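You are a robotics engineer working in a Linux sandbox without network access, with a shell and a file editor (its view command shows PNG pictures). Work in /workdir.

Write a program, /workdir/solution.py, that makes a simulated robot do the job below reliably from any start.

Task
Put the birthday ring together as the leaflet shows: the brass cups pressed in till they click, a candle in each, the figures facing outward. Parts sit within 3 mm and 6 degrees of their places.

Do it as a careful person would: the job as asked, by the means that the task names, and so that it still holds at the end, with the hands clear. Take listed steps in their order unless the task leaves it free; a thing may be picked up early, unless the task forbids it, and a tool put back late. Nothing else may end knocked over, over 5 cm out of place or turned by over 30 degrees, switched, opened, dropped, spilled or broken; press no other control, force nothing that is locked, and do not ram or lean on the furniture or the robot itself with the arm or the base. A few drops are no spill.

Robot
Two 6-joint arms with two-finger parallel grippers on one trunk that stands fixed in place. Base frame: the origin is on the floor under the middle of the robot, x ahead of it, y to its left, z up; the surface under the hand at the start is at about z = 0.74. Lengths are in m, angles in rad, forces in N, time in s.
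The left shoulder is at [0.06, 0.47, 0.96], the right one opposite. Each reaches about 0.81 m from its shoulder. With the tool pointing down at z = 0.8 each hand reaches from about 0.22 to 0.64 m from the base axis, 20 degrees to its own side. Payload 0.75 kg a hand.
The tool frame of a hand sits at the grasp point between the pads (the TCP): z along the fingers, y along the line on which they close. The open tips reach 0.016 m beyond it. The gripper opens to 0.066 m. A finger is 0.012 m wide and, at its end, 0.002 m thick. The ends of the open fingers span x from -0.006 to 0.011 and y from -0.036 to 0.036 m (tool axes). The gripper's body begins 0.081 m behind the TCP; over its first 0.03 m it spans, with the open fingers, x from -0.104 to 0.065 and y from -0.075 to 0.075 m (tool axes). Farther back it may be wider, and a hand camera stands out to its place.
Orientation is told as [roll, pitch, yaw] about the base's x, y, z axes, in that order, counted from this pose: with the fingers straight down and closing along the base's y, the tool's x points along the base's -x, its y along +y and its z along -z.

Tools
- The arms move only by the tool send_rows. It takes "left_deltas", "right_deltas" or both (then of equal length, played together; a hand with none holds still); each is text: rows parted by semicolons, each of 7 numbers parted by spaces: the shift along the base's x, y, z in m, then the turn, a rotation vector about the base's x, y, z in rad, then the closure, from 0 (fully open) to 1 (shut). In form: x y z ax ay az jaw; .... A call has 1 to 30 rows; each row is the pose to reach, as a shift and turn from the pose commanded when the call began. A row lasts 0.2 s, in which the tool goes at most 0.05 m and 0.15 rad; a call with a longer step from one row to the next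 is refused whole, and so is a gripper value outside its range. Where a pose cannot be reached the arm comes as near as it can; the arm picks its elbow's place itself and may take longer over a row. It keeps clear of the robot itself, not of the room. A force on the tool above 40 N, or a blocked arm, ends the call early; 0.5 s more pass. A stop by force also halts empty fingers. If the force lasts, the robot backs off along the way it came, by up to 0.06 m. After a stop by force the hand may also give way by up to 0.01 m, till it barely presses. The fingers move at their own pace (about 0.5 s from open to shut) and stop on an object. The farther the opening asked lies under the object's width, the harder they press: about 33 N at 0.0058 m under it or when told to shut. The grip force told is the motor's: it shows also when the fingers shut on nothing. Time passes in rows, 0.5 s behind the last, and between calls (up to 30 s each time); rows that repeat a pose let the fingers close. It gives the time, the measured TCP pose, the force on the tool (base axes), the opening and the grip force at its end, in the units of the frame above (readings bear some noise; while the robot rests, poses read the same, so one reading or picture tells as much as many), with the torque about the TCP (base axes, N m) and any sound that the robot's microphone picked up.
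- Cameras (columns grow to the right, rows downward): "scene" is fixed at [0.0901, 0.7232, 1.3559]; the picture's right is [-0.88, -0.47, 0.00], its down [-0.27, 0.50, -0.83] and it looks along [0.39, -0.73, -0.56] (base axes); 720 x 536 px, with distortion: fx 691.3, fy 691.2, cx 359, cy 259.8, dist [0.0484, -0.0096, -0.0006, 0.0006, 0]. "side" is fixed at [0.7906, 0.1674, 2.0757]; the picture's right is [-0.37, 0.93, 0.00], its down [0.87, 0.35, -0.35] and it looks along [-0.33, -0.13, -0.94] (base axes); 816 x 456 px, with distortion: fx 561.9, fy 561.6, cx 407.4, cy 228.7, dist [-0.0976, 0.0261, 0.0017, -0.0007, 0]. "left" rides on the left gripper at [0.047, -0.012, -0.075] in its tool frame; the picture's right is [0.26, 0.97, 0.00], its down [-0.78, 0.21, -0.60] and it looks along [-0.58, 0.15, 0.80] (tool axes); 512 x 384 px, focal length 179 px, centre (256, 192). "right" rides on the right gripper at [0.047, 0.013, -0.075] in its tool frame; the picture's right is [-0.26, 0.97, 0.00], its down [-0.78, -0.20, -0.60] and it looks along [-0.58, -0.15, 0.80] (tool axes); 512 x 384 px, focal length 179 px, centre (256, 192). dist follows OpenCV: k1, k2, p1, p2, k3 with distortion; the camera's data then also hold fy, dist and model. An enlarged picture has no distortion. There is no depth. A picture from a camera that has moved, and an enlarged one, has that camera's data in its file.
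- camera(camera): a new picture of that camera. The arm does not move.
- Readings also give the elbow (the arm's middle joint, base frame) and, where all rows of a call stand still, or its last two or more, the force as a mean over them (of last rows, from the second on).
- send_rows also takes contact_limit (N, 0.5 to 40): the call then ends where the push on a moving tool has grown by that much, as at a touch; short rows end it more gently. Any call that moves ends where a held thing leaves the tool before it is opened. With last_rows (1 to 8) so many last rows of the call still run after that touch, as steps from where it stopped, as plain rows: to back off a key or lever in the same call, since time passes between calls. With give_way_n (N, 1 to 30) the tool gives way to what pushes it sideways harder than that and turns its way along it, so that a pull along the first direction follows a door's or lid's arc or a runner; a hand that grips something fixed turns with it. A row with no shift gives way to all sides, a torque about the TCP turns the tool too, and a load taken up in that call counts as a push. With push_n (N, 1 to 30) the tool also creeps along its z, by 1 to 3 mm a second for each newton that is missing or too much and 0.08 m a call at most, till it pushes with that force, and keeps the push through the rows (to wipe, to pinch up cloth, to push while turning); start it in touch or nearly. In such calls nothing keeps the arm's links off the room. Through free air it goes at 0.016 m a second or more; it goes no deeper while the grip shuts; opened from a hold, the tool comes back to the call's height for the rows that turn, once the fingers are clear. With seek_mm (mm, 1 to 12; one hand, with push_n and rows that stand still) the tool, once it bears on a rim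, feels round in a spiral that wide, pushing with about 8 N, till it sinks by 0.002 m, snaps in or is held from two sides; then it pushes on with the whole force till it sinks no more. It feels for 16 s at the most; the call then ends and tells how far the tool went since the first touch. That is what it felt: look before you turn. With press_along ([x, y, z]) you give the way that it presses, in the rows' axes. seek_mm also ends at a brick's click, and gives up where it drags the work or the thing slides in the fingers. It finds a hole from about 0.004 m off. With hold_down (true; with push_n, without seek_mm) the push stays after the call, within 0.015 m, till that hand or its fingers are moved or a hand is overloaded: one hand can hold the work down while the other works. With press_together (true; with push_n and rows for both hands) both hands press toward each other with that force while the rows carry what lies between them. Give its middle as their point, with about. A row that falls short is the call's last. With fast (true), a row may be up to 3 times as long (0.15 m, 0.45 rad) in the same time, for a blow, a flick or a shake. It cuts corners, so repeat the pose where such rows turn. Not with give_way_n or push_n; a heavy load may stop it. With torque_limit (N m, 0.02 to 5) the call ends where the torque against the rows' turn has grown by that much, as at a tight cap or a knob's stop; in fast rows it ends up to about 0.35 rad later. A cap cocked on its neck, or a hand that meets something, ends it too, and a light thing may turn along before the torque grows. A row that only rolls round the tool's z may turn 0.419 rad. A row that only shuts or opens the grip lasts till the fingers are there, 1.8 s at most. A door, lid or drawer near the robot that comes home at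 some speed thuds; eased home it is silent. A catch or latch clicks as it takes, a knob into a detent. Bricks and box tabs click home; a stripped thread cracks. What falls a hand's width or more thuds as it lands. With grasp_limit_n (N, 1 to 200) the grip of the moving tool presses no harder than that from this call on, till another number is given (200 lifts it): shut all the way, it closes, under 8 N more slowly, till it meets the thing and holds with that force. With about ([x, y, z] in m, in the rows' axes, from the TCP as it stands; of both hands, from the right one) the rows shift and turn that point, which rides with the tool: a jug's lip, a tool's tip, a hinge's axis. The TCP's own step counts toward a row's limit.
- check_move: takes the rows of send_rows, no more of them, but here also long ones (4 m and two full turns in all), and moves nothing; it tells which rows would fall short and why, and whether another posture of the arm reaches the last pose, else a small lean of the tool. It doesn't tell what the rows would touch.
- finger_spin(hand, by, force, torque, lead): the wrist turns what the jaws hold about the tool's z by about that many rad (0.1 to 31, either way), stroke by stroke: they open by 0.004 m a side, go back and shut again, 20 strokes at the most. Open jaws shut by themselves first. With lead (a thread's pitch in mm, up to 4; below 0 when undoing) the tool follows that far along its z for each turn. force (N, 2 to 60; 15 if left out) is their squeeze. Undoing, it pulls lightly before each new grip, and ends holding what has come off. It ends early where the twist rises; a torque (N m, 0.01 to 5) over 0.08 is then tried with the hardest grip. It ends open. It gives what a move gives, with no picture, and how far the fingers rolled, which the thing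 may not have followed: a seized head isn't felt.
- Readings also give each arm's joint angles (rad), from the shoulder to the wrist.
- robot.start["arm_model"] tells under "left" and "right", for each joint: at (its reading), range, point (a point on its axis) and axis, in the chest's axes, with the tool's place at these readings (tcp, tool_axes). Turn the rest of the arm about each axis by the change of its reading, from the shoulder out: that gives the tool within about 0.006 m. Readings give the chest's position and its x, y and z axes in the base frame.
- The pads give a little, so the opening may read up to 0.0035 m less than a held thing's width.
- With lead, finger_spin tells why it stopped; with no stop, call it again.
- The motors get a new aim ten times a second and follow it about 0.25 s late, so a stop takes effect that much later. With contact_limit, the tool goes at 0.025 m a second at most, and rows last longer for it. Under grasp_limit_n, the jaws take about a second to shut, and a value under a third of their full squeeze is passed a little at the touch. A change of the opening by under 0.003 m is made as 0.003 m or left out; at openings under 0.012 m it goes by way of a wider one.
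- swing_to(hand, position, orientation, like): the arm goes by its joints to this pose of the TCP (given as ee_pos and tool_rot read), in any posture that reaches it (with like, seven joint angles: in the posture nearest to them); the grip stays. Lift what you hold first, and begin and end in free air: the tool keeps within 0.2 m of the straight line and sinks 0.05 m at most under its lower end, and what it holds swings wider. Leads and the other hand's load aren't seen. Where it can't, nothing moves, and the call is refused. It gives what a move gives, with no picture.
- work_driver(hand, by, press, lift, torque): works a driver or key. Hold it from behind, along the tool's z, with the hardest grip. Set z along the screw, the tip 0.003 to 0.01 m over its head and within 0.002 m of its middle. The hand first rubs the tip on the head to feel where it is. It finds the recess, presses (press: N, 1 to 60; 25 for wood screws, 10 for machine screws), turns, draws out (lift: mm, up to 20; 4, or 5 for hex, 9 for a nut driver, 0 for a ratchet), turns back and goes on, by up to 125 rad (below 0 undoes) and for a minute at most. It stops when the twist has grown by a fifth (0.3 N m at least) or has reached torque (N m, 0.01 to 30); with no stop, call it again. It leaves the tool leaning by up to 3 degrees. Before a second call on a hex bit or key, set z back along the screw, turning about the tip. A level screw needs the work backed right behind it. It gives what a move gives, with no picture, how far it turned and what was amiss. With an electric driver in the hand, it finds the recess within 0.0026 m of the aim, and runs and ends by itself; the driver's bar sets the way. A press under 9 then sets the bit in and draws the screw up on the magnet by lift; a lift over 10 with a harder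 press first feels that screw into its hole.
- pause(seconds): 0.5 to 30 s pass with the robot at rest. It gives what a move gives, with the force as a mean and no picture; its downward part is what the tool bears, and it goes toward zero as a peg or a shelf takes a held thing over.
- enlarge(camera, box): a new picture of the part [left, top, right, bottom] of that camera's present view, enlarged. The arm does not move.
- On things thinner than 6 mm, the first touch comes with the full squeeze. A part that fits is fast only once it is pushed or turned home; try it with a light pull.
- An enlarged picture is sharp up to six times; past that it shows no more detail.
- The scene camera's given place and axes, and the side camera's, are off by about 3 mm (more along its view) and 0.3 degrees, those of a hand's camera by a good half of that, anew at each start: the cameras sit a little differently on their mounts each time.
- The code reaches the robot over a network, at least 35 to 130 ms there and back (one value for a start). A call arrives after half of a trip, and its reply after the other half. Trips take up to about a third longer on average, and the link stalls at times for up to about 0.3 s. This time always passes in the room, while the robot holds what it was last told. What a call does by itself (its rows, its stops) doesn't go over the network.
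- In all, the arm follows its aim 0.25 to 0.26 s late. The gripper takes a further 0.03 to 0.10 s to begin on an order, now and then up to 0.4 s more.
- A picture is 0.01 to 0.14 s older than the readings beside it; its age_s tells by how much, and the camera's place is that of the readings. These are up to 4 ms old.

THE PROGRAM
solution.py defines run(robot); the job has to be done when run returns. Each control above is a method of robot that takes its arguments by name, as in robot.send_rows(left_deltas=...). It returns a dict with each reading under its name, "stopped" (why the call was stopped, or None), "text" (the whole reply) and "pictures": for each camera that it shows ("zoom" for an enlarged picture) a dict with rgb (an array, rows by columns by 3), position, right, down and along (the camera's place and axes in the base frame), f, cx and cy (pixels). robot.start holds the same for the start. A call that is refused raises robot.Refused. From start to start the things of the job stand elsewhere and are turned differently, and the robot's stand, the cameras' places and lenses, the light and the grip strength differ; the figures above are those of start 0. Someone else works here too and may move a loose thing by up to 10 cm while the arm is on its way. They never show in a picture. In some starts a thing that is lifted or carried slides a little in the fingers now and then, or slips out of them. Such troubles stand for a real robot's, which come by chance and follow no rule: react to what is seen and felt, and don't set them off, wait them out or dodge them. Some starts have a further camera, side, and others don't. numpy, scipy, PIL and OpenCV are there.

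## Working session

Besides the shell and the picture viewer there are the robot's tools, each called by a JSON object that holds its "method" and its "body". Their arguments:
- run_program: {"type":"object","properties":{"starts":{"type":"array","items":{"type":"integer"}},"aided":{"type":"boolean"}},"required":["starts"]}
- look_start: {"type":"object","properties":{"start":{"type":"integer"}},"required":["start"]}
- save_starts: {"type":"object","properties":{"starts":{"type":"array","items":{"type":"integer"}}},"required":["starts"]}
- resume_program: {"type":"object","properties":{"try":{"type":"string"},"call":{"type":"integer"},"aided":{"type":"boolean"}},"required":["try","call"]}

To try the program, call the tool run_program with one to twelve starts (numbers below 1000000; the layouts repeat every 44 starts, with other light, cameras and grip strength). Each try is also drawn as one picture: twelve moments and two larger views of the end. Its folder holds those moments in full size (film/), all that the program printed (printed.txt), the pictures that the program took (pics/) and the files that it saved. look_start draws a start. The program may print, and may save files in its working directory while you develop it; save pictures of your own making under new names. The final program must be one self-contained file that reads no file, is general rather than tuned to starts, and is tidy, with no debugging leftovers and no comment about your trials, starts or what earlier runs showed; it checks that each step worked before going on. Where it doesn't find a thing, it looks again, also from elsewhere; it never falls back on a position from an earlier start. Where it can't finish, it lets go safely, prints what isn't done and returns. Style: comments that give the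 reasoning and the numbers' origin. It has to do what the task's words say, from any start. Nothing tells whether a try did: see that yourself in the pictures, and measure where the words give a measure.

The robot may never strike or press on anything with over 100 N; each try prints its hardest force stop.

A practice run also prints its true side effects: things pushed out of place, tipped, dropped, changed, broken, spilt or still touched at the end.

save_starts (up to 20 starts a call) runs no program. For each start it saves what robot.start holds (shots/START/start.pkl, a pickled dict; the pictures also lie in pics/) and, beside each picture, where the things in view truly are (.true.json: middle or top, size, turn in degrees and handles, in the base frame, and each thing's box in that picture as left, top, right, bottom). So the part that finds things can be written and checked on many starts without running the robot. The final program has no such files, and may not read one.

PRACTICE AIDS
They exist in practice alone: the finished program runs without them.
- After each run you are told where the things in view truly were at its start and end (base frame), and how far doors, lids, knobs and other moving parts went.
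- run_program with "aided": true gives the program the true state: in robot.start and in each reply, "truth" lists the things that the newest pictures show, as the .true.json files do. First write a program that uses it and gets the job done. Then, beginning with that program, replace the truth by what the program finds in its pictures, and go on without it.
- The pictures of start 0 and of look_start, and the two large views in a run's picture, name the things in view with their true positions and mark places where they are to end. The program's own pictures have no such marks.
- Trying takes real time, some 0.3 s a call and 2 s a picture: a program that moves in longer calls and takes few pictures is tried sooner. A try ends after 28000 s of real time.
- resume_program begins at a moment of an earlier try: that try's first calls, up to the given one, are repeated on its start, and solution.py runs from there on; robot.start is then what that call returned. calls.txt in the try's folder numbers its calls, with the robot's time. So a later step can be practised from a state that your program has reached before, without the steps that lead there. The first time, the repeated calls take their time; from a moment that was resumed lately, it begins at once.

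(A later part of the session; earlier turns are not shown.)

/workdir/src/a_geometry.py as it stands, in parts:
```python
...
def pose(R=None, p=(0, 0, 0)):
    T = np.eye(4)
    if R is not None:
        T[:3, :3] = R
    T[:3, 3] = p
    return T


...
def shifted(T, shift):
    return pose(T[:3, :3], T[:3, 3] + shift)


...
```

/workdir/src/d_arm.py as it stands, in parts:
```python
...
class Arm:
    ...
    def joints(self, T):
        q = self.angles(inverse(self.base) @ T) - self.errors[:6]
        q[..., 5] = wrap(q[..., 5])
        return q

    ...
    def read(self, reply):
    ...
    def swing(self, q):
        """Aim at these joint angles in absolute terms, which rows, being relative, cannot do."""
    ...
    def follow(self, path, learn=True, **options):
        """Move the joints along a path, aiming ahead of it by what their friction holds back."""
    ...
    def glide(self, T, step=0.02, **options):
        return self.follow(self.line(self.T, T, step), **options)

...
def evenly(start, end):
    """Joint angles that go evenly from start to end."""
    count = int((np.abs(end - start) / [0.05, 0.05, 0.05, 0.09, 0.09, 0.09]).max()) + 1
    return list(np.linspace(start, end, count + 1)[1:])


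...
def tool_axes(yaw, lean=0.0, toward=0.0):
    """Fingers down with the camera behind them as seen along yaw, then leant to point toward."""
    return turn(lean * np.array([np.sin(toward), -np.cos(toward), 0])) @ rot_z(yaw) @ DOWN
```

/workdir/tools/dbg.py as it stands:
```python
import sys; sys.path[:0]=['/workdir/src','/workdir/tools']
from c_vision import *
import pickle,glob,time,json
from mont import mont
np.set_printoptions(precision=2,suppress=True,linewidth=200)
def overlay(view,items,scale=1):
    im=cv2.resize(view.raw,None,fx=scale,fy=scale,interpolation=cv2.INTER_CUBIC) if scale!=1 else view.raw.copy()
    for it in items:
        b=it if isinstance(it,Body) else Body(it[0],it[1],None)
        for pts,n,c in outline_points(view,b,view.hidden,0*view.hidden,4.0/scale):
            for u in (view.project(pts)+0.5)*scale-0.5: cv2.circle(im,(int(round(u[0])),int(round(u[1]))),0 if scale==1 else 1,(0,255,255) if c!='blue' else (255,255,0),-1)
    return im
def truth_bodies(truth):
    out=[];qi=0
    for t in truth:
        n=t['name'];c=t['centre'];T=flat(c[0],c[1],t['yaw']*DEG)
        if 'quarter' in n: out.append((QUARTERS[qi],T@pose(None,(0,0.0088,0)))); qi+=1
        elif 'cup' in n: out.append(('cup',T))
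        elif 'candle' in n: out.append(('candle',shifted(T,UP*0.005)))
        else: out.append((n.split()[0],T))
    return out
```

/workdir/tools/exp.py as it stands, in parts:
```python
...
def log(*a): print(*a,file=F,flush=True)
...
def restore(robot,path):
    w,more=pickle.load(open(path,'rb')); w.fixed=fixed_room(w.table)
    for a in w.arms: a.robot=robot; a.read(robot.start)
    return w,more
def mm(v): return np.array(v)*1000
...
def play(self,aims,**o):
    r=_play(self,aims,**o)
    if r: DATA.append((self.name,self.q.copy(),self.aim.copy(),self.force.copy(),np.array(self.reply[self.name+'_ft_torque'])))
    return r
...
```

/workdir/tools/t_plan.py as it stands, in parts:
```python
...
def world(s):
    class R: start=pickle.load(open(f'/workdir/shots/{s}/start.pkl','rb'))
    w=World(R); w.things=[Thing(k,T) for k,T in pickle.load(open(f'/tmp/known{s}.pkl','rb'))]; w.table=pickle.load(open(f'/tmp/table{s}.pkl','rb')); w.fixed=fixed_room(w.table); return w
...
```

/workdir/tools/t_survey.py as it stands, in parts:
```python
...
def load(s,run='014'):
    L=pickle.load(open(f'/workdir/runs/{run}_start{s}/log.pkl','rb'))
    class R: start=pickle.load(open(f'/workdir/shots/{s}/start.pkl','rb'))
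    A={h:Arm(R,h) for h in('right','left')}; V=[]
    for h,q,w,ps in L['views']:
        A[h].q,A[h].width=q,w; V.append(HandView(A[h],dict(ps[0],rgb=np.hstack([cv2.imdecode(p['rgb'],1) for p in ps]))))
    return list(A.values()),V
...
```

{"method": "resume_program", "body": {"try": "015_start0", "call": 64}}

```text
start 0: the program ran to its end; ended at 371 s after 216 calls; force stops 0; side effects: none; picture: runs/019_start0/film.png
truly, at the start (base frame, m): ring quarter middle [0.537, 0.026, 0.749], turned -174.0 degrees; ring quarter middle [0.508, 0.255, 0.749], turned -63.0 degrees; ring quarter middle [0.338, -0.029, 0.749], turned 105.0 degrees; ring quarter middle [0.32, 0.249, 0.749], turned 37.0 degrees; birthday candle middle [0.562, -0.109, 0.785], turned 180.0 degrees; birthday candle middle [0.562, -0.148, 0.785], turned 180.0 degrees; birthday candle middle [0.562, -0.187, 0.785], turned 180.0 degrees; birthday candle middle [0.562, -0.226, 0.785], turned 180.0 degrees; birthday candle middle [0.562, -0.265, 0.785], turned 180.0 degrees; heart figure middle [0.348, -0.146, 0.764], turned 26.0 degrees; flower figure middle [0.517, -0.357, 0.768], turned 3.0 degrees; five figure middle [0.476, -0.051, 0.771], turned -64.0 degrees; brass candle cup middle [0.44, 0.129, 0.752], turned 69.0 degrees; brass candle cup middle [0.364, 0.139, 0.752], turned -6.0 degrees; brass candle cup middle [0.271, -0.258, 0.752], turned 144.0 degrees; brass candle cup middle [0.371, -0.336, 0.752], turned -170.0 degrees
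truly, at the end (base frame, m): ring quarter middle [0.537, 0.026, 0.749], turned -174.0 degrees; ring quarter middle [0.508, 0.255, 0.749], turned -63.0 degrees; ring quarter middle [0.338, -0.029, 0.749], turned 105.0 degrees; ring quarter middle [0.32, 0.249, 0.749], turned 37.0 degrees; birthday candle middle [0.562, -0.109, 0.785], turned 180.0 degrees; birthday candle middle [0.562, -0.148, 0.785], turned 180.0 degrees; birthday candle middle [0.562, -0.187, 0.785], turned 180.0 degrees; birthday candle middle [0.562, -0.226, 0.785], turned 180.0 degrees; birthday candle middle [0.562, -0.265, 0.785], turned 180.0 degrees; heart figure middle [0.348, -0.146, 0.764], turned 26.0 degrees; flower figure middle [0.517, -0.357, 0.768], turned 3.0 degrees; five figure middle [0.476, -0.051, 0.771], turned -64.0 degrees; brass candle cup middle [0.44, 0.129, 0.752], turned 69.0 degrees; brass candle cup middle [0.364, 0.139, 0.752], turned -6.0 degrees; brass candle cup middle [0.271, -0.258, 0.752], turned 144.0 degrees; brass candle cup middle [0.371, -0.336, 0.752], turned -170.0 degrees
```

```bash
cd /workdir/runs/019_start0 && cat log.txt; python - <<'E'
import pickle,numpy as np
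np.set_printoptions(precision=1,suppress=True,linewidth=200)
R=pickle.load(open('r.pkl','rb'))
for d,g,l0,l1 in R[:34]: print((d*1000)[[0,2]],g*1000,(l0*1000)[[0,1,2,4]],(l1*1000)[[0,1,2,4]])
E
```

```text
[2.4 1.4 0.8 1.4 1.  0.3] h 11.5 final 0.3 z -2.0 [ 0.2 26.6 -0.5 -1.8 -2.8  0. ]
[3.7 1.8 1.6 1.7 1.5 1.1 0.9] h 8.9 final 0.4 z -2.6 [-0.1 22.7  2.  -0.2 -6.  -0.7]
[2.1 1.2 0.9 0.7 0.6 0.4] h 8.1 final 0.8 z -0.9 [-0.5 18.4 -0.6  6.2 -1.3 -7.2]
[2.8 0.9 0.8 0.6 0.4] h 7.9 final 1.0 z -0.5 [ 1.2 18.5  0.6  1.6  0.  -0.6]
[1.4 1.4 1.  1.4 0.1] h 4.1 final 0.6 z -1.8 [ 1.8 11.  -0.5 -1.7 -0.1  3. ]
[4.1 2.3 1.  0.7 0.9 1.4 0.9] h 10.5 final 0.7 z -1.8 [-0.5 22.   2.7  2.8 -5.  -1.9]
[3.7 1.1 1.  0.1] h 9.8 final 0.1 z -0.2 [ 0.7 20.3  0.6 -1.5 -2.1 -1. ]
[1.9 1.5 0.6 0.9 0.4] h 8.9 final 0.7 z -1.5 [-0.2 18.7  1.   1.5 -0.6 -0.1]
[2.5 1.2 0.9 0.3] h 6.9 final 1.0 z -1.9 [ 0.2 16.2  1.2  1.8  0.8 -2.2]
[3.9 1.2 0.7 0.4] h 13.2 final 0.6 z 1.1 [ 0.7 24.8 -0.  -2.1  0.   3.4]
[1.5 0.2] h 8.8 final 0.8 z -4.4 [ 0.2 27.9 -8.4  0.9  5.4  0.2]
[3.  2.9 1.7 0.7 1.  0.4] h 9.0 final 0.9 z -3.5 [ 0.4 23.9 -1.2  2.3  0.8  1.3]
[1.9 0.5] h 9.4 final 1.5 z -2.9 [ 1.2 22.9 -1.7 -4.1 -3.9  3.5]
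[1.6 1.1 0.6 0.7 1.3 1.  0.6] h 8.8 final 0.7 z -2.2 [-0.8 21.5  1.   3.5  0.3 -5. ]
[2.7 1.8 1.3 1.1 1.  1.  0.2] h 8.3 final 0.4 z -1.0 [-0.  16.4  1.9  2.2 -3.4 -2.7]
[3.8 0.1] h 11.5 final 0.8 z 1.4 [ 1.3 21.6 -0.9  1.2 -1.2  1.3]
[2.7 1.2 1.  1.1 0.8 0.7 1. ] h 11.7 final 1.6 z 0.8 [ 0.5 23.  -0.2  2.2 -2.9 -3.5]
[2.7 1.3 0.2] h 8.0 final 0.5 z -2.3 [ 0.9 23.3 -0.5  0.8  0.7 -3.1]
[2.5 1.7 1.2 1.8 0.7 0.4] h 8.1 final 0.7 z -1.8 [ 0.3 18.3  1.2 -0.5 -6.6  0.9]
[3.3 0.6 1.  0.4] h 9.3 final 0.9 z -1.4 [-0.4 23.  -0.2 -2.6 -0.5  1.4]
[2.2 0.6 1.1 0.5] h 7.9 final 0.7 z -1.8 [ 0.3 19.   0.5  0.2 -1.9  0.6]
[3.  1.5 1.8 1.4 1.3 1.2 1.2] h 8.4 final 1.3 z -0.3 [ 0.3 16.7  1.3  0.3 -2.4 -0.8]
[2.7 1.9 1.  0.4] h 8.7 final 0.9 z -0.6 [-1.6 19.2  0.4  2.2 -2.6 -5.5]
[3.8 1.9 2.1 0.5 0.3] h 8.6 final 0.7 z -2.1 [ 0.5 21.4  3.1 -3.4 -2.8  1.3]
[3.1 1.2 0.8 0.6 0.4] h 10.1 final 0.3 z -3.1 [ 0.3 24.9 -1.1  3.4 -0.3 -3.3]
[3.3 1.8 1.4 0.9 0.7 0.6 0.4] h 9.9 final 0.8 z -4.8 [-0.  33.4 -2.2  8.8  0.5 -8.7]
[3.1 1.3 0.9 0.6 0.4] h 8.0 final 0.4 z -3.3 [-1.4 22.9 -0.4  4.7 -0.8 -5.2]
[3.3 1.6 1.1 0.5 0.7 1.1 0.5] h 8.4 final 0.9 z -1.8 [ 0.3 17.9  2.9  0.4 -1.6 -0.5]
[4.9 1.3 0.1] h 10.0 final 0.7 z -2.2 [ 0.9 25.5  0.5 -6.6  2.1  7.4]
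[2.7 1.4 1.4 1.1 1.1 0.9 0.7] h 8.0 final 0.5 z -3.1 [-0.7 19.5  1.6  2.4 -0.9 -3.5]
[-1.4 -7.9] [-2.4 -0.  -8.8 -1.9  7.2  0.9] [ 2.3 -2.5  2.4 -8.1] [ -2.3  -2.5 -11.5  -8.3]
[ 1.6 -4. ] [ 3.6  0.6 -3.4 -1.5 -0.8  4.2] [ -2.3  -2.5 -11.5  -8.3] [  1.8  -3.  -12.9  -0.3]
[-1.6  0. ] [-4.7  1.  -1.8  1.9  1.  -5.9] [  1.8  -3.  -12.9  -0.3] [-0.2 -4.  -3.9 -2.1]
[2.6 1.2] [ 4.7 -0.6  1.5 -0.3  0.4  0.1] [-0.2 -4.  -3.9 -2.1] [ 1.7 -3.4  0.7 -1.5]
[-2. -0.] [-3.1  1.1 -0.3  3.7  1.1 -7.4] [ 1.7 -3.4  0.7 -1.5] [-2.2 -4.5 -5.4 -2.2]
[ -1.6 -11.9] [-1.7  1.8 -7.6  0.2  2.6  0.7] [ 2.1 -0.6 -5.7  1.6] [ -2.3  -2.4 -16.6  -2.6]
[ 0. -6.] [-1.3  0.4 -2.1  0.4  1.7 -1.5] [ -2.3  -2.4 -16.6  -2.6] [  1.8  -2.9 -16.2  -1.7]
[ 1.3 -5. ] [ 3.4 -0.2  1.3  0.3 -3.1  3.1] [  1.8  -2.9 -16.2  -1.7] [  1.2  -2.6 -18.7   3.1]
[-2.2 -4.3] [-0.3  0.5 -0.9  0.1  0.4 -0.3] [  1.2  -2.6 -18.7   3.1] [ -4.4  -3.2 -15.7  -0.4]
[-1.9 -3.7] [-2.1 -0.2 -0.4 -0.   0.7 -0. ] [ -4.4  -3.2 -15.7  -0.4] [ -2.3  -2.9 -15.5  -0.7]
[ 0.  -3.6] [ 1.2 -0.2  0.6 -4.8 -1.9  4.9] [ -2.3  -2.9 -15.5  -0.7] [ -0.7  -2.7 -16.6   2. ]
[ 0.  -6.9] [-1.   2.3 -3.5  3.3  1.  -3.4] [-4.7 -4.2  1.8 -3.5] [  1.1  -6.5 -15.7  -1.5]
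[ 0. -4.] [ 0.2 -0.4  0.3 -0.7 -1.9  0.4] [  1.1  -6.5 -15.7  -1.5] [ -0.1  -6.1 -16.6   1.3]
[ 0.  -3.1] [ 0.1  0.4 -1.1 -0.2  0.7  0.4] [ -0.1  -6.1 -16.6   1.3] [ -0.   -6.4 -14.3  -1.3]
[ 0.  -2.4] [ 0.7 -0.8  0.6 -0.9 -1.8  1. ] [ -0.   -6.4 -14.3  -1.3] [ -0.6  -5.7 -15.3   1.2]
[-0.  -1.8] [ 0.1  0.6 -1.  -0.2  0.4  0.3] [ -0.6  -5.7 -15.3   1.2] [ -0.   -6.3 -13.   -1. ]
[-3.  -8.1] [ -3.3   4.4 -13.1  -0.4   3.    1.3] [-2.  -3.8  1.9 -3.3] [-2.7 -8.1 -8.5 -2.2]
[0.5 2.9] [ 1.6  1.2  1.4 -1.6 -1.5  4.2] [-2.7 -8.1 -8.5 -2.2] [ 1.8 -9.3  2.7  2.3]
[-0.   2.6] [ 0.2  0.1  0.5 -0.8  0.   0.6] [ 1.8 -9.3  2.7  2.3] [-0.3 -9.4  3.3  0.8]
[-0.  2.] [-0.5  0.4  0.2  1.7  0.9 -1.4] [-0.3 -9.4  3.3  0.8] [ 0.5 -9.8  3.  -0.1]
[ 0. -6.] [  1.5   1.9 -12.8  -1.2   1.5   0.2] [  4.1 -12.    3.7  -1.8] [ -1.3 -13.9  -7.5  -0.6]
[-1.   5.5] [-3.4 -0.5 10.9  1.4 -5.  -4.4] [ -1.3 -13.9  -7.5  -0.6] [ -0.4 -13.4  -3.4   5.9]
[ 1.8 -0. ] [ 0.   0.5 -0.4 -1.9  0.7  0.6] [ -0.4 -13.4  -3.4   5.9] [  5.1 -13.9  -5.8   0.2]
[ 2.6 -0. ] [ 2.7  0.8 -1.1 -0.   0.5 -1.2] [  5.1 -13.9  -5.8   0.2] [  3.2 -14.6  -5.1   0.4]
[  1.8 -14.2] [ 3.9  0.4 -6.7  0.1 -0.6 -3. ] [ 5.9 -1.1 -0.6 -8.5] [  2.   -1.5 -21.8   0.5]
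[-2.1 -6.9] [-3.1  0.4 -3.6  1.   0.4 -1.4] [  2.   -1.5 -21.8   0.5] [ -2.2  -2.  -17.5  -0.5]
[ 0.6 -3.4] [ 0.1  0.5  0.   3.9 -1.8 -3.1] [ -2.2  -2.  -17.5  -0.5] [  4.6  -2.5 -17.8   1.7]
[-0.6 -2.1] [-3.7  4.3 -2.6  4.8  0.7 -8.5] [  4.6  -2.5 -17.8   1.7] [ -0.1  -6.8 -13.7  -0.8]
[1.7 0. ] [ 5.   0.3 -0.5 -2.7 -1.5  2.3] [ -0.1  -6.8 -13.7  -0.8] [ 0.8 -7.1 -6.2  1.4]
[-2.4  1.5] [-2.9 -0.2  2.3 -2.1  2.5  2.3] [ 0.8 -7.1 -6.2  1.4] [-2.7 -6.9  0.1 -2.7]
[  0.  -12.7] [ 0.1  1.4 -9.5 -0.7  1.  -0.4] [  3.5  -2.3 -19.4  -3.3] [  0.3  -3.7 -19.4  -0.3]
[ 0.  -3.9] [ 0.3 -0.2 -0.2 -2.  -0.7  1.3] [  0.3  -3.7 -19.4  -0.3] [  0.1  -3.6 -19.8   1.4]
[ 0.8 -3.1] [-0.2  1.8 -2.4  2.1 -0.5 -1.3] [  0.1  -3.6 -19.8   1.4] [  4.9  -5.3 -16.8   1.2]
[ 1.1 -6.8] [ 0.1  1.9 -2.2 -2.6 -0.4  1.3] [-0.4 -6.7  5.8 -6.7] [  4.8  -8.6 -20.1   1. ]
```

```bash
cd /workdir && python - <<'E'
import pickle,numpy as np
np.set_printoptions(precision=1,suppress=True,linewidth=200)
R=pickle.load(open('runs/019_start0/r.pkl','rb'))
for d,g,l0,l1 in R[:12]: print((d*1000)[[0]],(g*1000)[[0,3,5]],'aim change',((g+l1-l0)*1000)[[0,3,5]],(l1*1000)[[0,3,5]])
E
cat > solution.py <<'E'
import sys; sys.path[:0]=['/workdir/tools']
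from exp import *
def run(robot):
    w,_=restore(robot,'/workdir/runs/015_start0/world.pkl'); a=w.arms[0]
    T=pose(tool_axes(.5),(.35,-.08,.83)); a.follow(evenly(a.q,a.joints(shifted(T,UP*.02)))); a.glide(T,.006); q0=a.q; a0=a.aim
    J=lambda:np.delete(a.reply['right_joint angles'],2); j0=J()
    def show(t): log(t,mm(a.aim-a0),mm(a.q-q0),mm(J()-j0))
    for i in range(2): a.play([a.aim]); show('null')
    a.read(robot.pause(seconds=3)); show('pause')
    for j,st,n in((0,.0015,6),(0,-.0015,8),(2,.003,7),(2,-.003,10)):
        for i in range(n): a.play([a.aim+np.eye(6)[j]*st]); show(j)
    a.read(robot.pause(seconds=3)); show('pause')
E
```

```text
[-1.4] [-2.4 -1.9  0.9] aim change [-7.1  0.7 -3.7] [-2.3  1.5 -0.8]
[1.6] [ 3.6 -1.5  4.2] aim change [ 7.8 -1.9  0.9] [ 1.8  1.1 -4. ]
[-1.6] [-4.7  1.9 -5.9] aim change [-6.7 -1.5  4.2] [-0.2 -2.3  6.1]
[2.6] [ 4.7 -0.3  0.1] aim change [ 6.6  1.9 -5.9] [ 1.7 -0.1  0. ]
[-2.] [-3.1  3.7 -7.4] aim change [-7.  -0.3  0.1] [-2.2 -4.2  7.5]
[-1.6] [-1.7  0.2  0.7] aim change [-6.1  1.8 -4.2] [-2.3 -1.   0.3]
[0.] [-1.3  0.4 -1.5] aim change [2.8 0.2 0.7] [ 1.8 -1.2  2.5]
[1.3] [3.4 0.3 3.1] aim change [ 2.8  0.4 -1.5] [ 1.2 -1.1 -2.1]
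[-2.2] [-0.3  0.1 -0.3] aim change [-5.8  0.3  3.1] [-4.4 -0.9  1.3]
[-1.9] [-2.1 -0.  -0. ] aim change [-0.   0.1 -0.3] [-2.3 -0.8  1. ]
[0.] [ 1.2 -4.8  4.9] aim change [ 2.7 -0.  -0. ] [-0.7  4.  -3.9]
[0.] [-1.   3.3 -3.4] aim change [ 4.8 -3.8  8.8] [ 1.1 -2.8  3.3]
```

{"method": "resume_program", "body": {"try": "015_start0", "call": 64}}

```text
start 0: the program ran to its end; ended at 140 s after 37 calls; force stops 0; side effects: none; picture: runs/020_start0/film.png
truly, at the start (base frame, m): ring quarter middle [0.537, 0.026, 0.749], turned -174.0 degrees; ring quarter middle [0.508, 0.255, 0.749], turned -63.0 degrees; ring quarter middle [0.338, -0.029, 0.749], turned 105.0 degrees; ring quarter middle [0.32, 0.249, 0.749], turned 37.0 degrees; birthday candle middle [0.562, -0.109, 0.785], turned 180.0 degrees; birthday candle middle [0.562, -0.148, 0.785], turned 180.0 degrees; birthday candle middle [0.562, -0.187, 0.785], turned 180.0 degrees; birthday candle middle [0.562, -0.226, 0.785], turned 180.0 degrees; birthday candle middle [0.562, -0.265, 0.785], turned 180.0 degrees; heart figure middle [0.348, -0.146, 0.764], turned 26.0 degrees; flower figure middle [0.517, -0.357, 0.768], turned 3.0 degrees; five figure middle [0.476, -0.051, 0.771], turned -64.0 degrees; brass candle cup middle [0.44, 0.129, 0.752], turned 69.0 degrees; brass candle cup middle [0.364, 0.139, 0.752], turned -6.0 degrees; brass candle cup middle [0.271, -0.258, 0.752], turned 144.0 degrees; brass candle cup middle [0.371, -0.336, 0.752], turned -170.0 degrees
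truly, at the end (base frame, m): ring quarter middle [0.537, 0.026, 0.749], turned -174.0 degrees; ring quarter middle [0.508, 0.255, 0.749], turned -63.0 degrees; ring quarter middle [0.338, -0.029, 0.749], turned 105.0 degrees; ring quarter middle [0.32, 0.249, 0.749], turned 37.0 degrees; birthday candle middle [0.562, -0.109, 0.785], turned 180.0 degrees; birthday candle middle [0.562, -0.148, 0.785], turned 180.0 degrees; birthday candle middle [0.562, -0.187, 0.785], turned 180.0 degrees; birthday candle middle [0.562, -0.226, 0.785], turned 180.0 degrees; birthday candle middle [0.562, -0.265, 0.785], turned 180.0 degrees; heart figure middle [0.348, -0.146, 0.764], turned 26.0 degrees; flower figure middle [0.517, -0.357, 0.768], turned 3.0 degrees; five figure middle [0.476, -0.051, 0.771], turned -64.0 degrees; brass candle cup middle [0.44, 0.129, 0.752], turned 69.0 degrees; brass candle cup middle [0.364, 0.139, 0.752], turned -6.0 degrees; brass candle cup middle [0.271, -0.258, 0.752], turned 144.0 degrees; brass candle cup middle [0.371, -0.336, 0.752], turned -170.0 degrees
```

```bash
cd /workdir && cat runs/020_start0/log.txt
```

```text
null [0. 0. 0. 0. 0. 0.] [ 0.2  0.   1.5  0.1 -1.5  0. ] [ 0.  0.  1.  0. -2.  0.]
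null [0. 0. 0. 0. 0. 0.] [-0.3  1.7  0.3  0.9 -0.2 -0.7] [ 0.  0.  1.  0. -2.  0.]
pause [0. 0. 0. 0. 0. 0.] [ 0.6  2.6  2.   0.9 -0.7  1.1] [ 2.  1.  3.  0. -2.  0.]
0 [1.5 0.  0.  0.  0.  0. ] [ 2.3  3.1  1.9 -1.2 -0.5  4.7] [ 2.  1.  3.  0. -2.  2.]
0 [3. 0. 0. 0. 0. 0.] [ 3.8  2.9  3.2 -1.1 -1.8  6.1] [ 5.  1.  3. -1. -2.  5.]
0 [4.5 0.  0.  0.  0.  0. ] [ 6.   3.5  2.5 -3.2 -0.9  7.3] [ 7.  1.  3. -1. -2.  7.]
0 [6. 0. 0. 0. 0. 0.] [ 7.1  3.9  3.  -2.7 -0.9  8.1] [ 7.  3.  5. -1. -2.  9.]
0 [7.5 0.  0.  0.  0.  0. ] [ 8.9  3.8  4.2 -2.6 -2.3  9.8] [ 9.  3.  5. -1. -4.  9.]
0 [9. 0. 0. 0. 0. 0.] [12.5  4.1  4.4 -4.7 -2.1 13.2] [12.  3.  5. -3. -4. 10.]
0 [7.5 0.  0.  0.  0.  0. ] [12.7  4.5  3.9 -4.3 -1.1 11.3] [14.  3.  5. -3. -4. 10.]
0 [6. 0. 0. 0. 0. 0.] [12.7  4.2  5.3 -4.7 -2.8  8.4] [12.  3.  5. -3. -4.  7.]
0 [4.5 0.  0.  0.  0.  0. ] [12.6  3.9  6.6 -4.6 -3.8  8.2] [12.  3.  7. -3. -4.  7.]
0 [3. 0. 0. 0. 0. 0.] [ 9.5  4.2  6.6 -1.7 -3.   6.8] [11.  3.  7. -1. -4.  5.]
0 [1.5 0.  0.  0.  0.  0. ] [ 7.4  4.5  7.2 -1.6 -4.   8.6] [ 7.  3.  7. -1. -4.  5.]
0 [0. 0. 0. 0. 0. 0.] [ 6.2  5.6  6.4 -0.8 -2.3  6.2] [ 7.  5.  8. -1. -4.  5.]
0 [-1.5  0.   0.   0.   0.   0. ] [ 3.5  5.2  7.8 -0.8 -3.1  3.4] [ 4.  5.  8. -1. -4.  3.]
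0 [-3.  0.  0.  0.  0.  0.] [ 4.   5.4  7.8 -2.9 -2.5  4.8] [ 4.  5.  8. -1. -4.  3.]
2 [-3.  0.  3.  0.  0.  0.] [ 4.2  5.3  8.6 -4.8 -3.1 12.8] [ 4.  5.  8. -3. -4. 12.]
2 [-3.  0.  6.  0.  0.  0.] [ 3.4  5.   9.5 -4.7 -3.8 14. ] [ 4.  5.  8. -3. -4. 12.]
2 [-3.  0.  9.  0.  0.  0.] [ 3.5  7.2  8.9 -4.  -1.5 14.9] [ 4.  5. 12. -3. -4. 12.]
2 [-3.  0. 12.  0.  0.  0.] [ 3.2  6.2 16.5 -5.4 -6.  11.7] [ 4.  5. 17. -5. -6. 12.]
2 [-3.  0. 15.  0.  0.  0.] [ 3.4  6.7 17.  -6.5 -4.5 12.5] [ 4.  5. 19. -5. -6. 12.]
2 [-3.  0. 18.  0.  0.  0.] [ 3.   7.8 20.5 -4.2 -4.4 11. ] [ 4.  5. 24. -1. -7.  9.]
2 [-3.  0. 21.  0.  0.  0.] [ 2.5  6.5 25.7 -4.3 -5.9  9.3] [ 4.  5. 26. -5. -6.  9.]
2 [-3.  0. 18.  0.  0.  0.] [ 2.9  6.8 25.5 -5.5 -3.3  9.4] [ 4.  5. 26. -5. -4.  9.]
2 [-3.  0. 15.  0.  0.  0.] [ 2.9  7.2 24.8 -5.5 -3.   9.4] [ 4.  7. 26. -5. -4.  9.]
2 [-3.  0. 12.  0.  0.  0.] [ 2.8  7.4 23.9 -5.6 -2.4  9.4] [ 4.  7. 26. -5. -4.  9.]
2 [-3.  0.  9.  0.  0.  0.] [ 2.8  7.4 20.2 -5.5 -0.9 10.6] [ 4.  7. 21. -5. -2.  9.]
2 [-3.  0.  6.  0.  0.  0.] [ 1.9  8.3 13.  -5.   1.8  9.8] [ 4.  7. 15. -5. -2.  9.]
2 [-3.  0.  3.  0.  0.  0.] [ 2.3  8.1 11.9 -5.9  1.3 10.5] [ 4.  7. 14. -5.  0.  9.]
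2 [-3.  0.  0.  0.  0.  0.] [ 2.6  6.8  9.7 -4.9  2.1 10.5] [ 4.  7.  8. -5.  3.  9.]
2 [-3.  0. -3.  0.  0.  0.] [ 2.7  7.6  7.8 -5.8  1.4 11. ] [ 4.  7.  8. -5.  0.  9.]
2 [-3.  0. -6.  0.  0.  0.] [ 2.9  8.1  5.6 -6.7  1.1 11.6] [ 4.  7.  7. -5.  0.  9.]
2 [-3.  0. -9.  0.  0.  0.] [ 2.3  8.   3.2 -6.   0.2 10.7] [ 4.  7.  3. -5.  0.  9.]
pause [-3.  0. -9.  0.  0.  0.] [ 2.3  8.6  0.6 -7.   0.4 11.2] [ 4.  8.  1. -5.  0.  9.]
```

```bash
cd /workdir && cat > solution.py <<'E'
import sys; sys.path[:0]=['/workdir/tools']
from exp import *
def run(robot):
    w,_=restore(robot,'/workdir/runs/015_start0/world.pkl'); a=w.arms[0]
    T=pose(tool_axes(.5),(.35,-.08,.83)); a.follow(evenly(a.q,a.joints(shifted(T,UP*.02)))); a.glide(T,.006); q0=a.q; a0=a.aim
    E=np.eye(6)
    def ramp(j,st,n,f):
        out=[]
        for i in range(n): f(a.aim+E[j]*st); out.append(a.q-q0)
        log('joint',j,st,'aim',mm(a.aim-a0)); log(mm(out).T.round(0).astype(int))
    plain=lambda q:a.play([q]); wig=lambda q:a.play([q+E[5]*.03,q]); sw=lambda q:a.swing(q)
    ramp(5,.002,24,plain); ramp(0,.0015,14,plain); ramp(0,.0015,14,wig); ramp(0,.0015,14,sw); ramp(4,.002,20,plain); ramp(4,.002,14,wig)
E
```

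```text
(no output)
```

{"method": "resume_program", "body": {"try": "015_start0", "call": 64}}

```text
start 0: the program ran to its end; ended at 192 s after 102 calls; force stops 0; side effects: none; picture: runs/021_start0/film.png
truly, at the start (base frame, m): ring quarter middle [0.537, 0.026, 0.749], turned -174.0 degrees; ring quarter middle [0.508, 0.255, 0.749], turned -63.0 degrees; ring quarter middle [0.338, -0.029, 0.749], turned 105.0 degrees; ring quarter middle [0.32, 0.249, 0.749], turned 37.0 degrees; birthday candle middle [0.562, -0.109, 0.785], turned 180.0 degrees; birthday candle middle [0.562, -0.148, 0.785], turned 180.0 degrees; birthday candle middle [0.562, -0.187, 0.785], turned 180.0 degrees; birthday candle middle [0.562, -0.226, 0.785], turned 180.0 degrees; birthday candle middle [0.562, -0.265, 0.785], turned 180.0 degrees; heart figure middle [0.348, -0.146, 0.764], turned 26.0 degrees; flower figure middle [0.517, -0.357, 0.768], turned 3.0 degrees; five figure middle [0.476, -0.051, 0.771], turned -64.0 degrees; brass candle cup middle [0.44, 0.129, 0.752], turned 69.0 degrees; brass candle cup middle [0.364, 0.139, 0.752], turned -6.0 degrees; brass candle cup middle [0.271, -0.258, 0.752], turned 144.0 degrees; brass candle cup middle [0.371, -0.336, 0.752], turned -170.0 degrees
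truly, at the end (base frame, m): ring quarter middle [0.537, 0.026, 0.749], turned -174.0 degrees; ring quarter middle [0.508, 0.255, 0.749], turned -63.0 degrees; ring quarter middle [0.338, -0.029, 0.749], turned 105.0 degrees; ring quarter middle [0.32, 0.249, 0.749], turned 37.0 degrees; birthday candle middle [0.562, -0.109, 0.785], turned 180.0 degrees; birthday candle middle [0.562, -0.148, 0.785], turned 180.0 degrees; birthday candle middle [0.562, -0.187, 0.785], turned 180.0 degrees; birthday candle middle [0.562, -0.226, 0.785], turned 180.0 degrees; birthday candle middle [0.562, -0.265, 0.785], turned 180.0 degrees; heart figure middle [0.348, -0.146, 0.764], turned 26.0 degrees; flower figure middle [0.517, -0.357, 0.768], turned 3.0 degrees; five figure middle [0.476, -0.051, 0.771], turned -64.0 degrees; brass candle cup middle [0.44, 0.129, 0.752], turned 69.0 degrees; brass candle cup middle [0.364, 0.139, 0.752], turned -6.0 degrees; brass candle cup middle [0.271, -0.258, 0.752], turned 144.0 degrees; brass candle cup middle [0.371, -0.336, 0.752], turned -170.0 degrees
```

```bash
cd /workdir && cat runs/021_start0/log.txt
```

```text
joint 5 0.002 aim [ 0.  0.  0.  0.  0. 48.]
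[[ 0  0  0  2  2  2  3  4  4  5  5  4  4  4  5  4  4  4  4  4  4  5  4  4]
 [ 0  0  1  1  2  2  2  2  4  4  3  3  3  3  3  3  4  4  4  5  5  6  6  6]
 [ 1  3  2  4  3  5  6  6  4  6  9  8  9 10  9 10 10 10 10  8  8  8  7  8]
 [ 0 -1  0  0 -2 -2 -4 -4 -3 -5 -7 -5 -5 -5 -7 -4 -3 -3 -3 -5 -5 -5 -5 -3]
 [-1 -4 -2 -5 -3 -6 -6 -6 -4 -5 -8 -5 -6 -7 -6 -6 -5 -5 -6 -1 -1  0  0 -1]
 [ 0  9  9 13 12 19 24 25 24 26 34 32 32 32 34 39 39 39 39 48 49 49 49 53]]
joint 0 0.0015 aim [21.  0.  0.  0.  0. 48.]
[[ 5  5  6  6  8 10 12 13 14 15 15 17 20 22]
 [ 6  6  6  7  6  6  7  6  7  7  7  7  8  9]
 [ 7  7  6  6  7  7  6  8  7  9  8  8  5  5]
 [-3 -3 -3 -3 -4 -4 -4 -4 -3 -3  0 -1 -1 -1]
 [-1 -1 -1  0 -3 -3 -2 -4 -3 -4 -2  2  3  3]
 [54 55 56 53 53 54 54 55 54 55 50 50 51 52]]
joint 0 0.0015 aim [42.  0.  0.  0.  0. 48.]
[[26 26 27 28 32 33 33 34 37 38 40 42 42 43]
 [ 9  8  8  7  8  9  9  8  9  9  9 10  9  9]
 [ 5  5  8  9  7  7  7  7  6  6  7  5  8  9]
 [-6 -6 -3 -1 -6 -6 -6 -6 -6 -6 -5 -4 -2 -2]
 [ 2 -1 -3 -5  0  0  0  0  0  0 -3 -1 -3 -4]
 [60 61 58 55 56 60 59 60 58 56 57 61 54 50]]
joint 0 0.0015 aim [63.  0.  0.  0.  0. 48.]
[[44 44 47 48 50 50 53 53 56 57 57 60 61 63]
 [ 9  9  9  9  9  9 11 11  9  9 10 11 11 11]
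 [ 9  9  8  7  9  8  6  6  8  8  7  6  6  7]
 [-2 -2 -2 -2 -2 -2 -2 -2 -2 -2 -2 -2 -2 -2]
 [-3 -4 -3 -3 -3 -3 -3 -3 -3 -4 -3 -3 -3 -4]
 [49 51 54 54 56 53 54 54 53 56 55 56 55 56]]
joint 4 0.002 aim [63.  0.  0.  0. 40. 48.]
[[64 64 63 65 65 65 66 66 67 66 66 66 66 66 65 65 66 66 66 66]
 [11 11 12  9 10  9 10 10 11 10 10 10 12 12 12 11 11 11 11 12]
 [ 7  7  6 10  8  9  9  8  6  8  8  9  6  6  6  7  6  6  6  5]
 [-2 -2 -1 -5 -3 -4 -4 -4 -5 -4 -4 -4 -2 -2 -1 -1 -6 -5 -5 -5]
 [-4 -4 -2  4  9  6  6  7 15 13 13 12 19 19 21 20 33 33 33 33]
 [56 56 55 58 58 59 60 60 61 60 60 60 59 59 59 58 58 58 58 58]]
joint 4 0.002 aim [63.  0.  0.  0. 68. 48.]
[[66 66 66 65 65 66 66 66 66 65 65 66 66 66]
 [13 12 12 13 13 13 14 13 12 13 14 13 14 15]
 [ 3  3  4  3  4  3  2  3  5  3  1  2  2 -4]
 [-3 -2 -4 -2 -2 -2 -2 -6 -2 -2 -5 -4 -2 -4]
 [42 41 41 46 46 52 52 51 53 57 58 59 60 70]
 [61 62 60 58 62 60 57 61 57 57 64 63 57 63]]
```

```bash
cd /workdir && ls && ls src tools && wc -l src/*.py tools/*.py
```

```text
calib.pkl
pics
runs
shots
solution.py
src
start0
tools
src:
__pycache__
a_geometry.py
b_shapes.py
c_vision.py
d_arm.py
e_finding.py
f_table.py
g_room.py
h_world.py
i_plan.py

tools:
__pycache__
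calib_data.py
calib_fit.py
dbg.py
exp.py
exp_survey.py
finger.py
kin.py
mont.py
moves.py
t_col.py
t_find.py
t_grip.py
t_leaf.py
t_plan.py
t_survey.py
t_table.py
truth.py
   114 src/a_geometry.py
   166 src/b_shapes.py
   296 src/c_vision.py
   209 src/d_arm.py
   235 src/e_finding.py
   128 src/f_table.py
   159 src/g_room.py
   122 src/h_world.py
   148 src/i_plan.py
    38 tools/calib_data.py
    26 tools/calib_fit.py
    21 tools/dbg.py
    73 tools/exp.py
    16 tools/exp_survey.py
    56 tools/finger.py
    82 tools/kin.py
    15 tools/mont.py
     7 tools/moves.py
    17 tools/t_col.py
    15 tools/t_find.py
    16 tools/t_grip.py
    21 tools/t_leaf.py
    15 tools/t_plan.py
    39 tools/t_survey.py
    22 tools/t_table.py
     7 tools/truth.py
  2063 total
```

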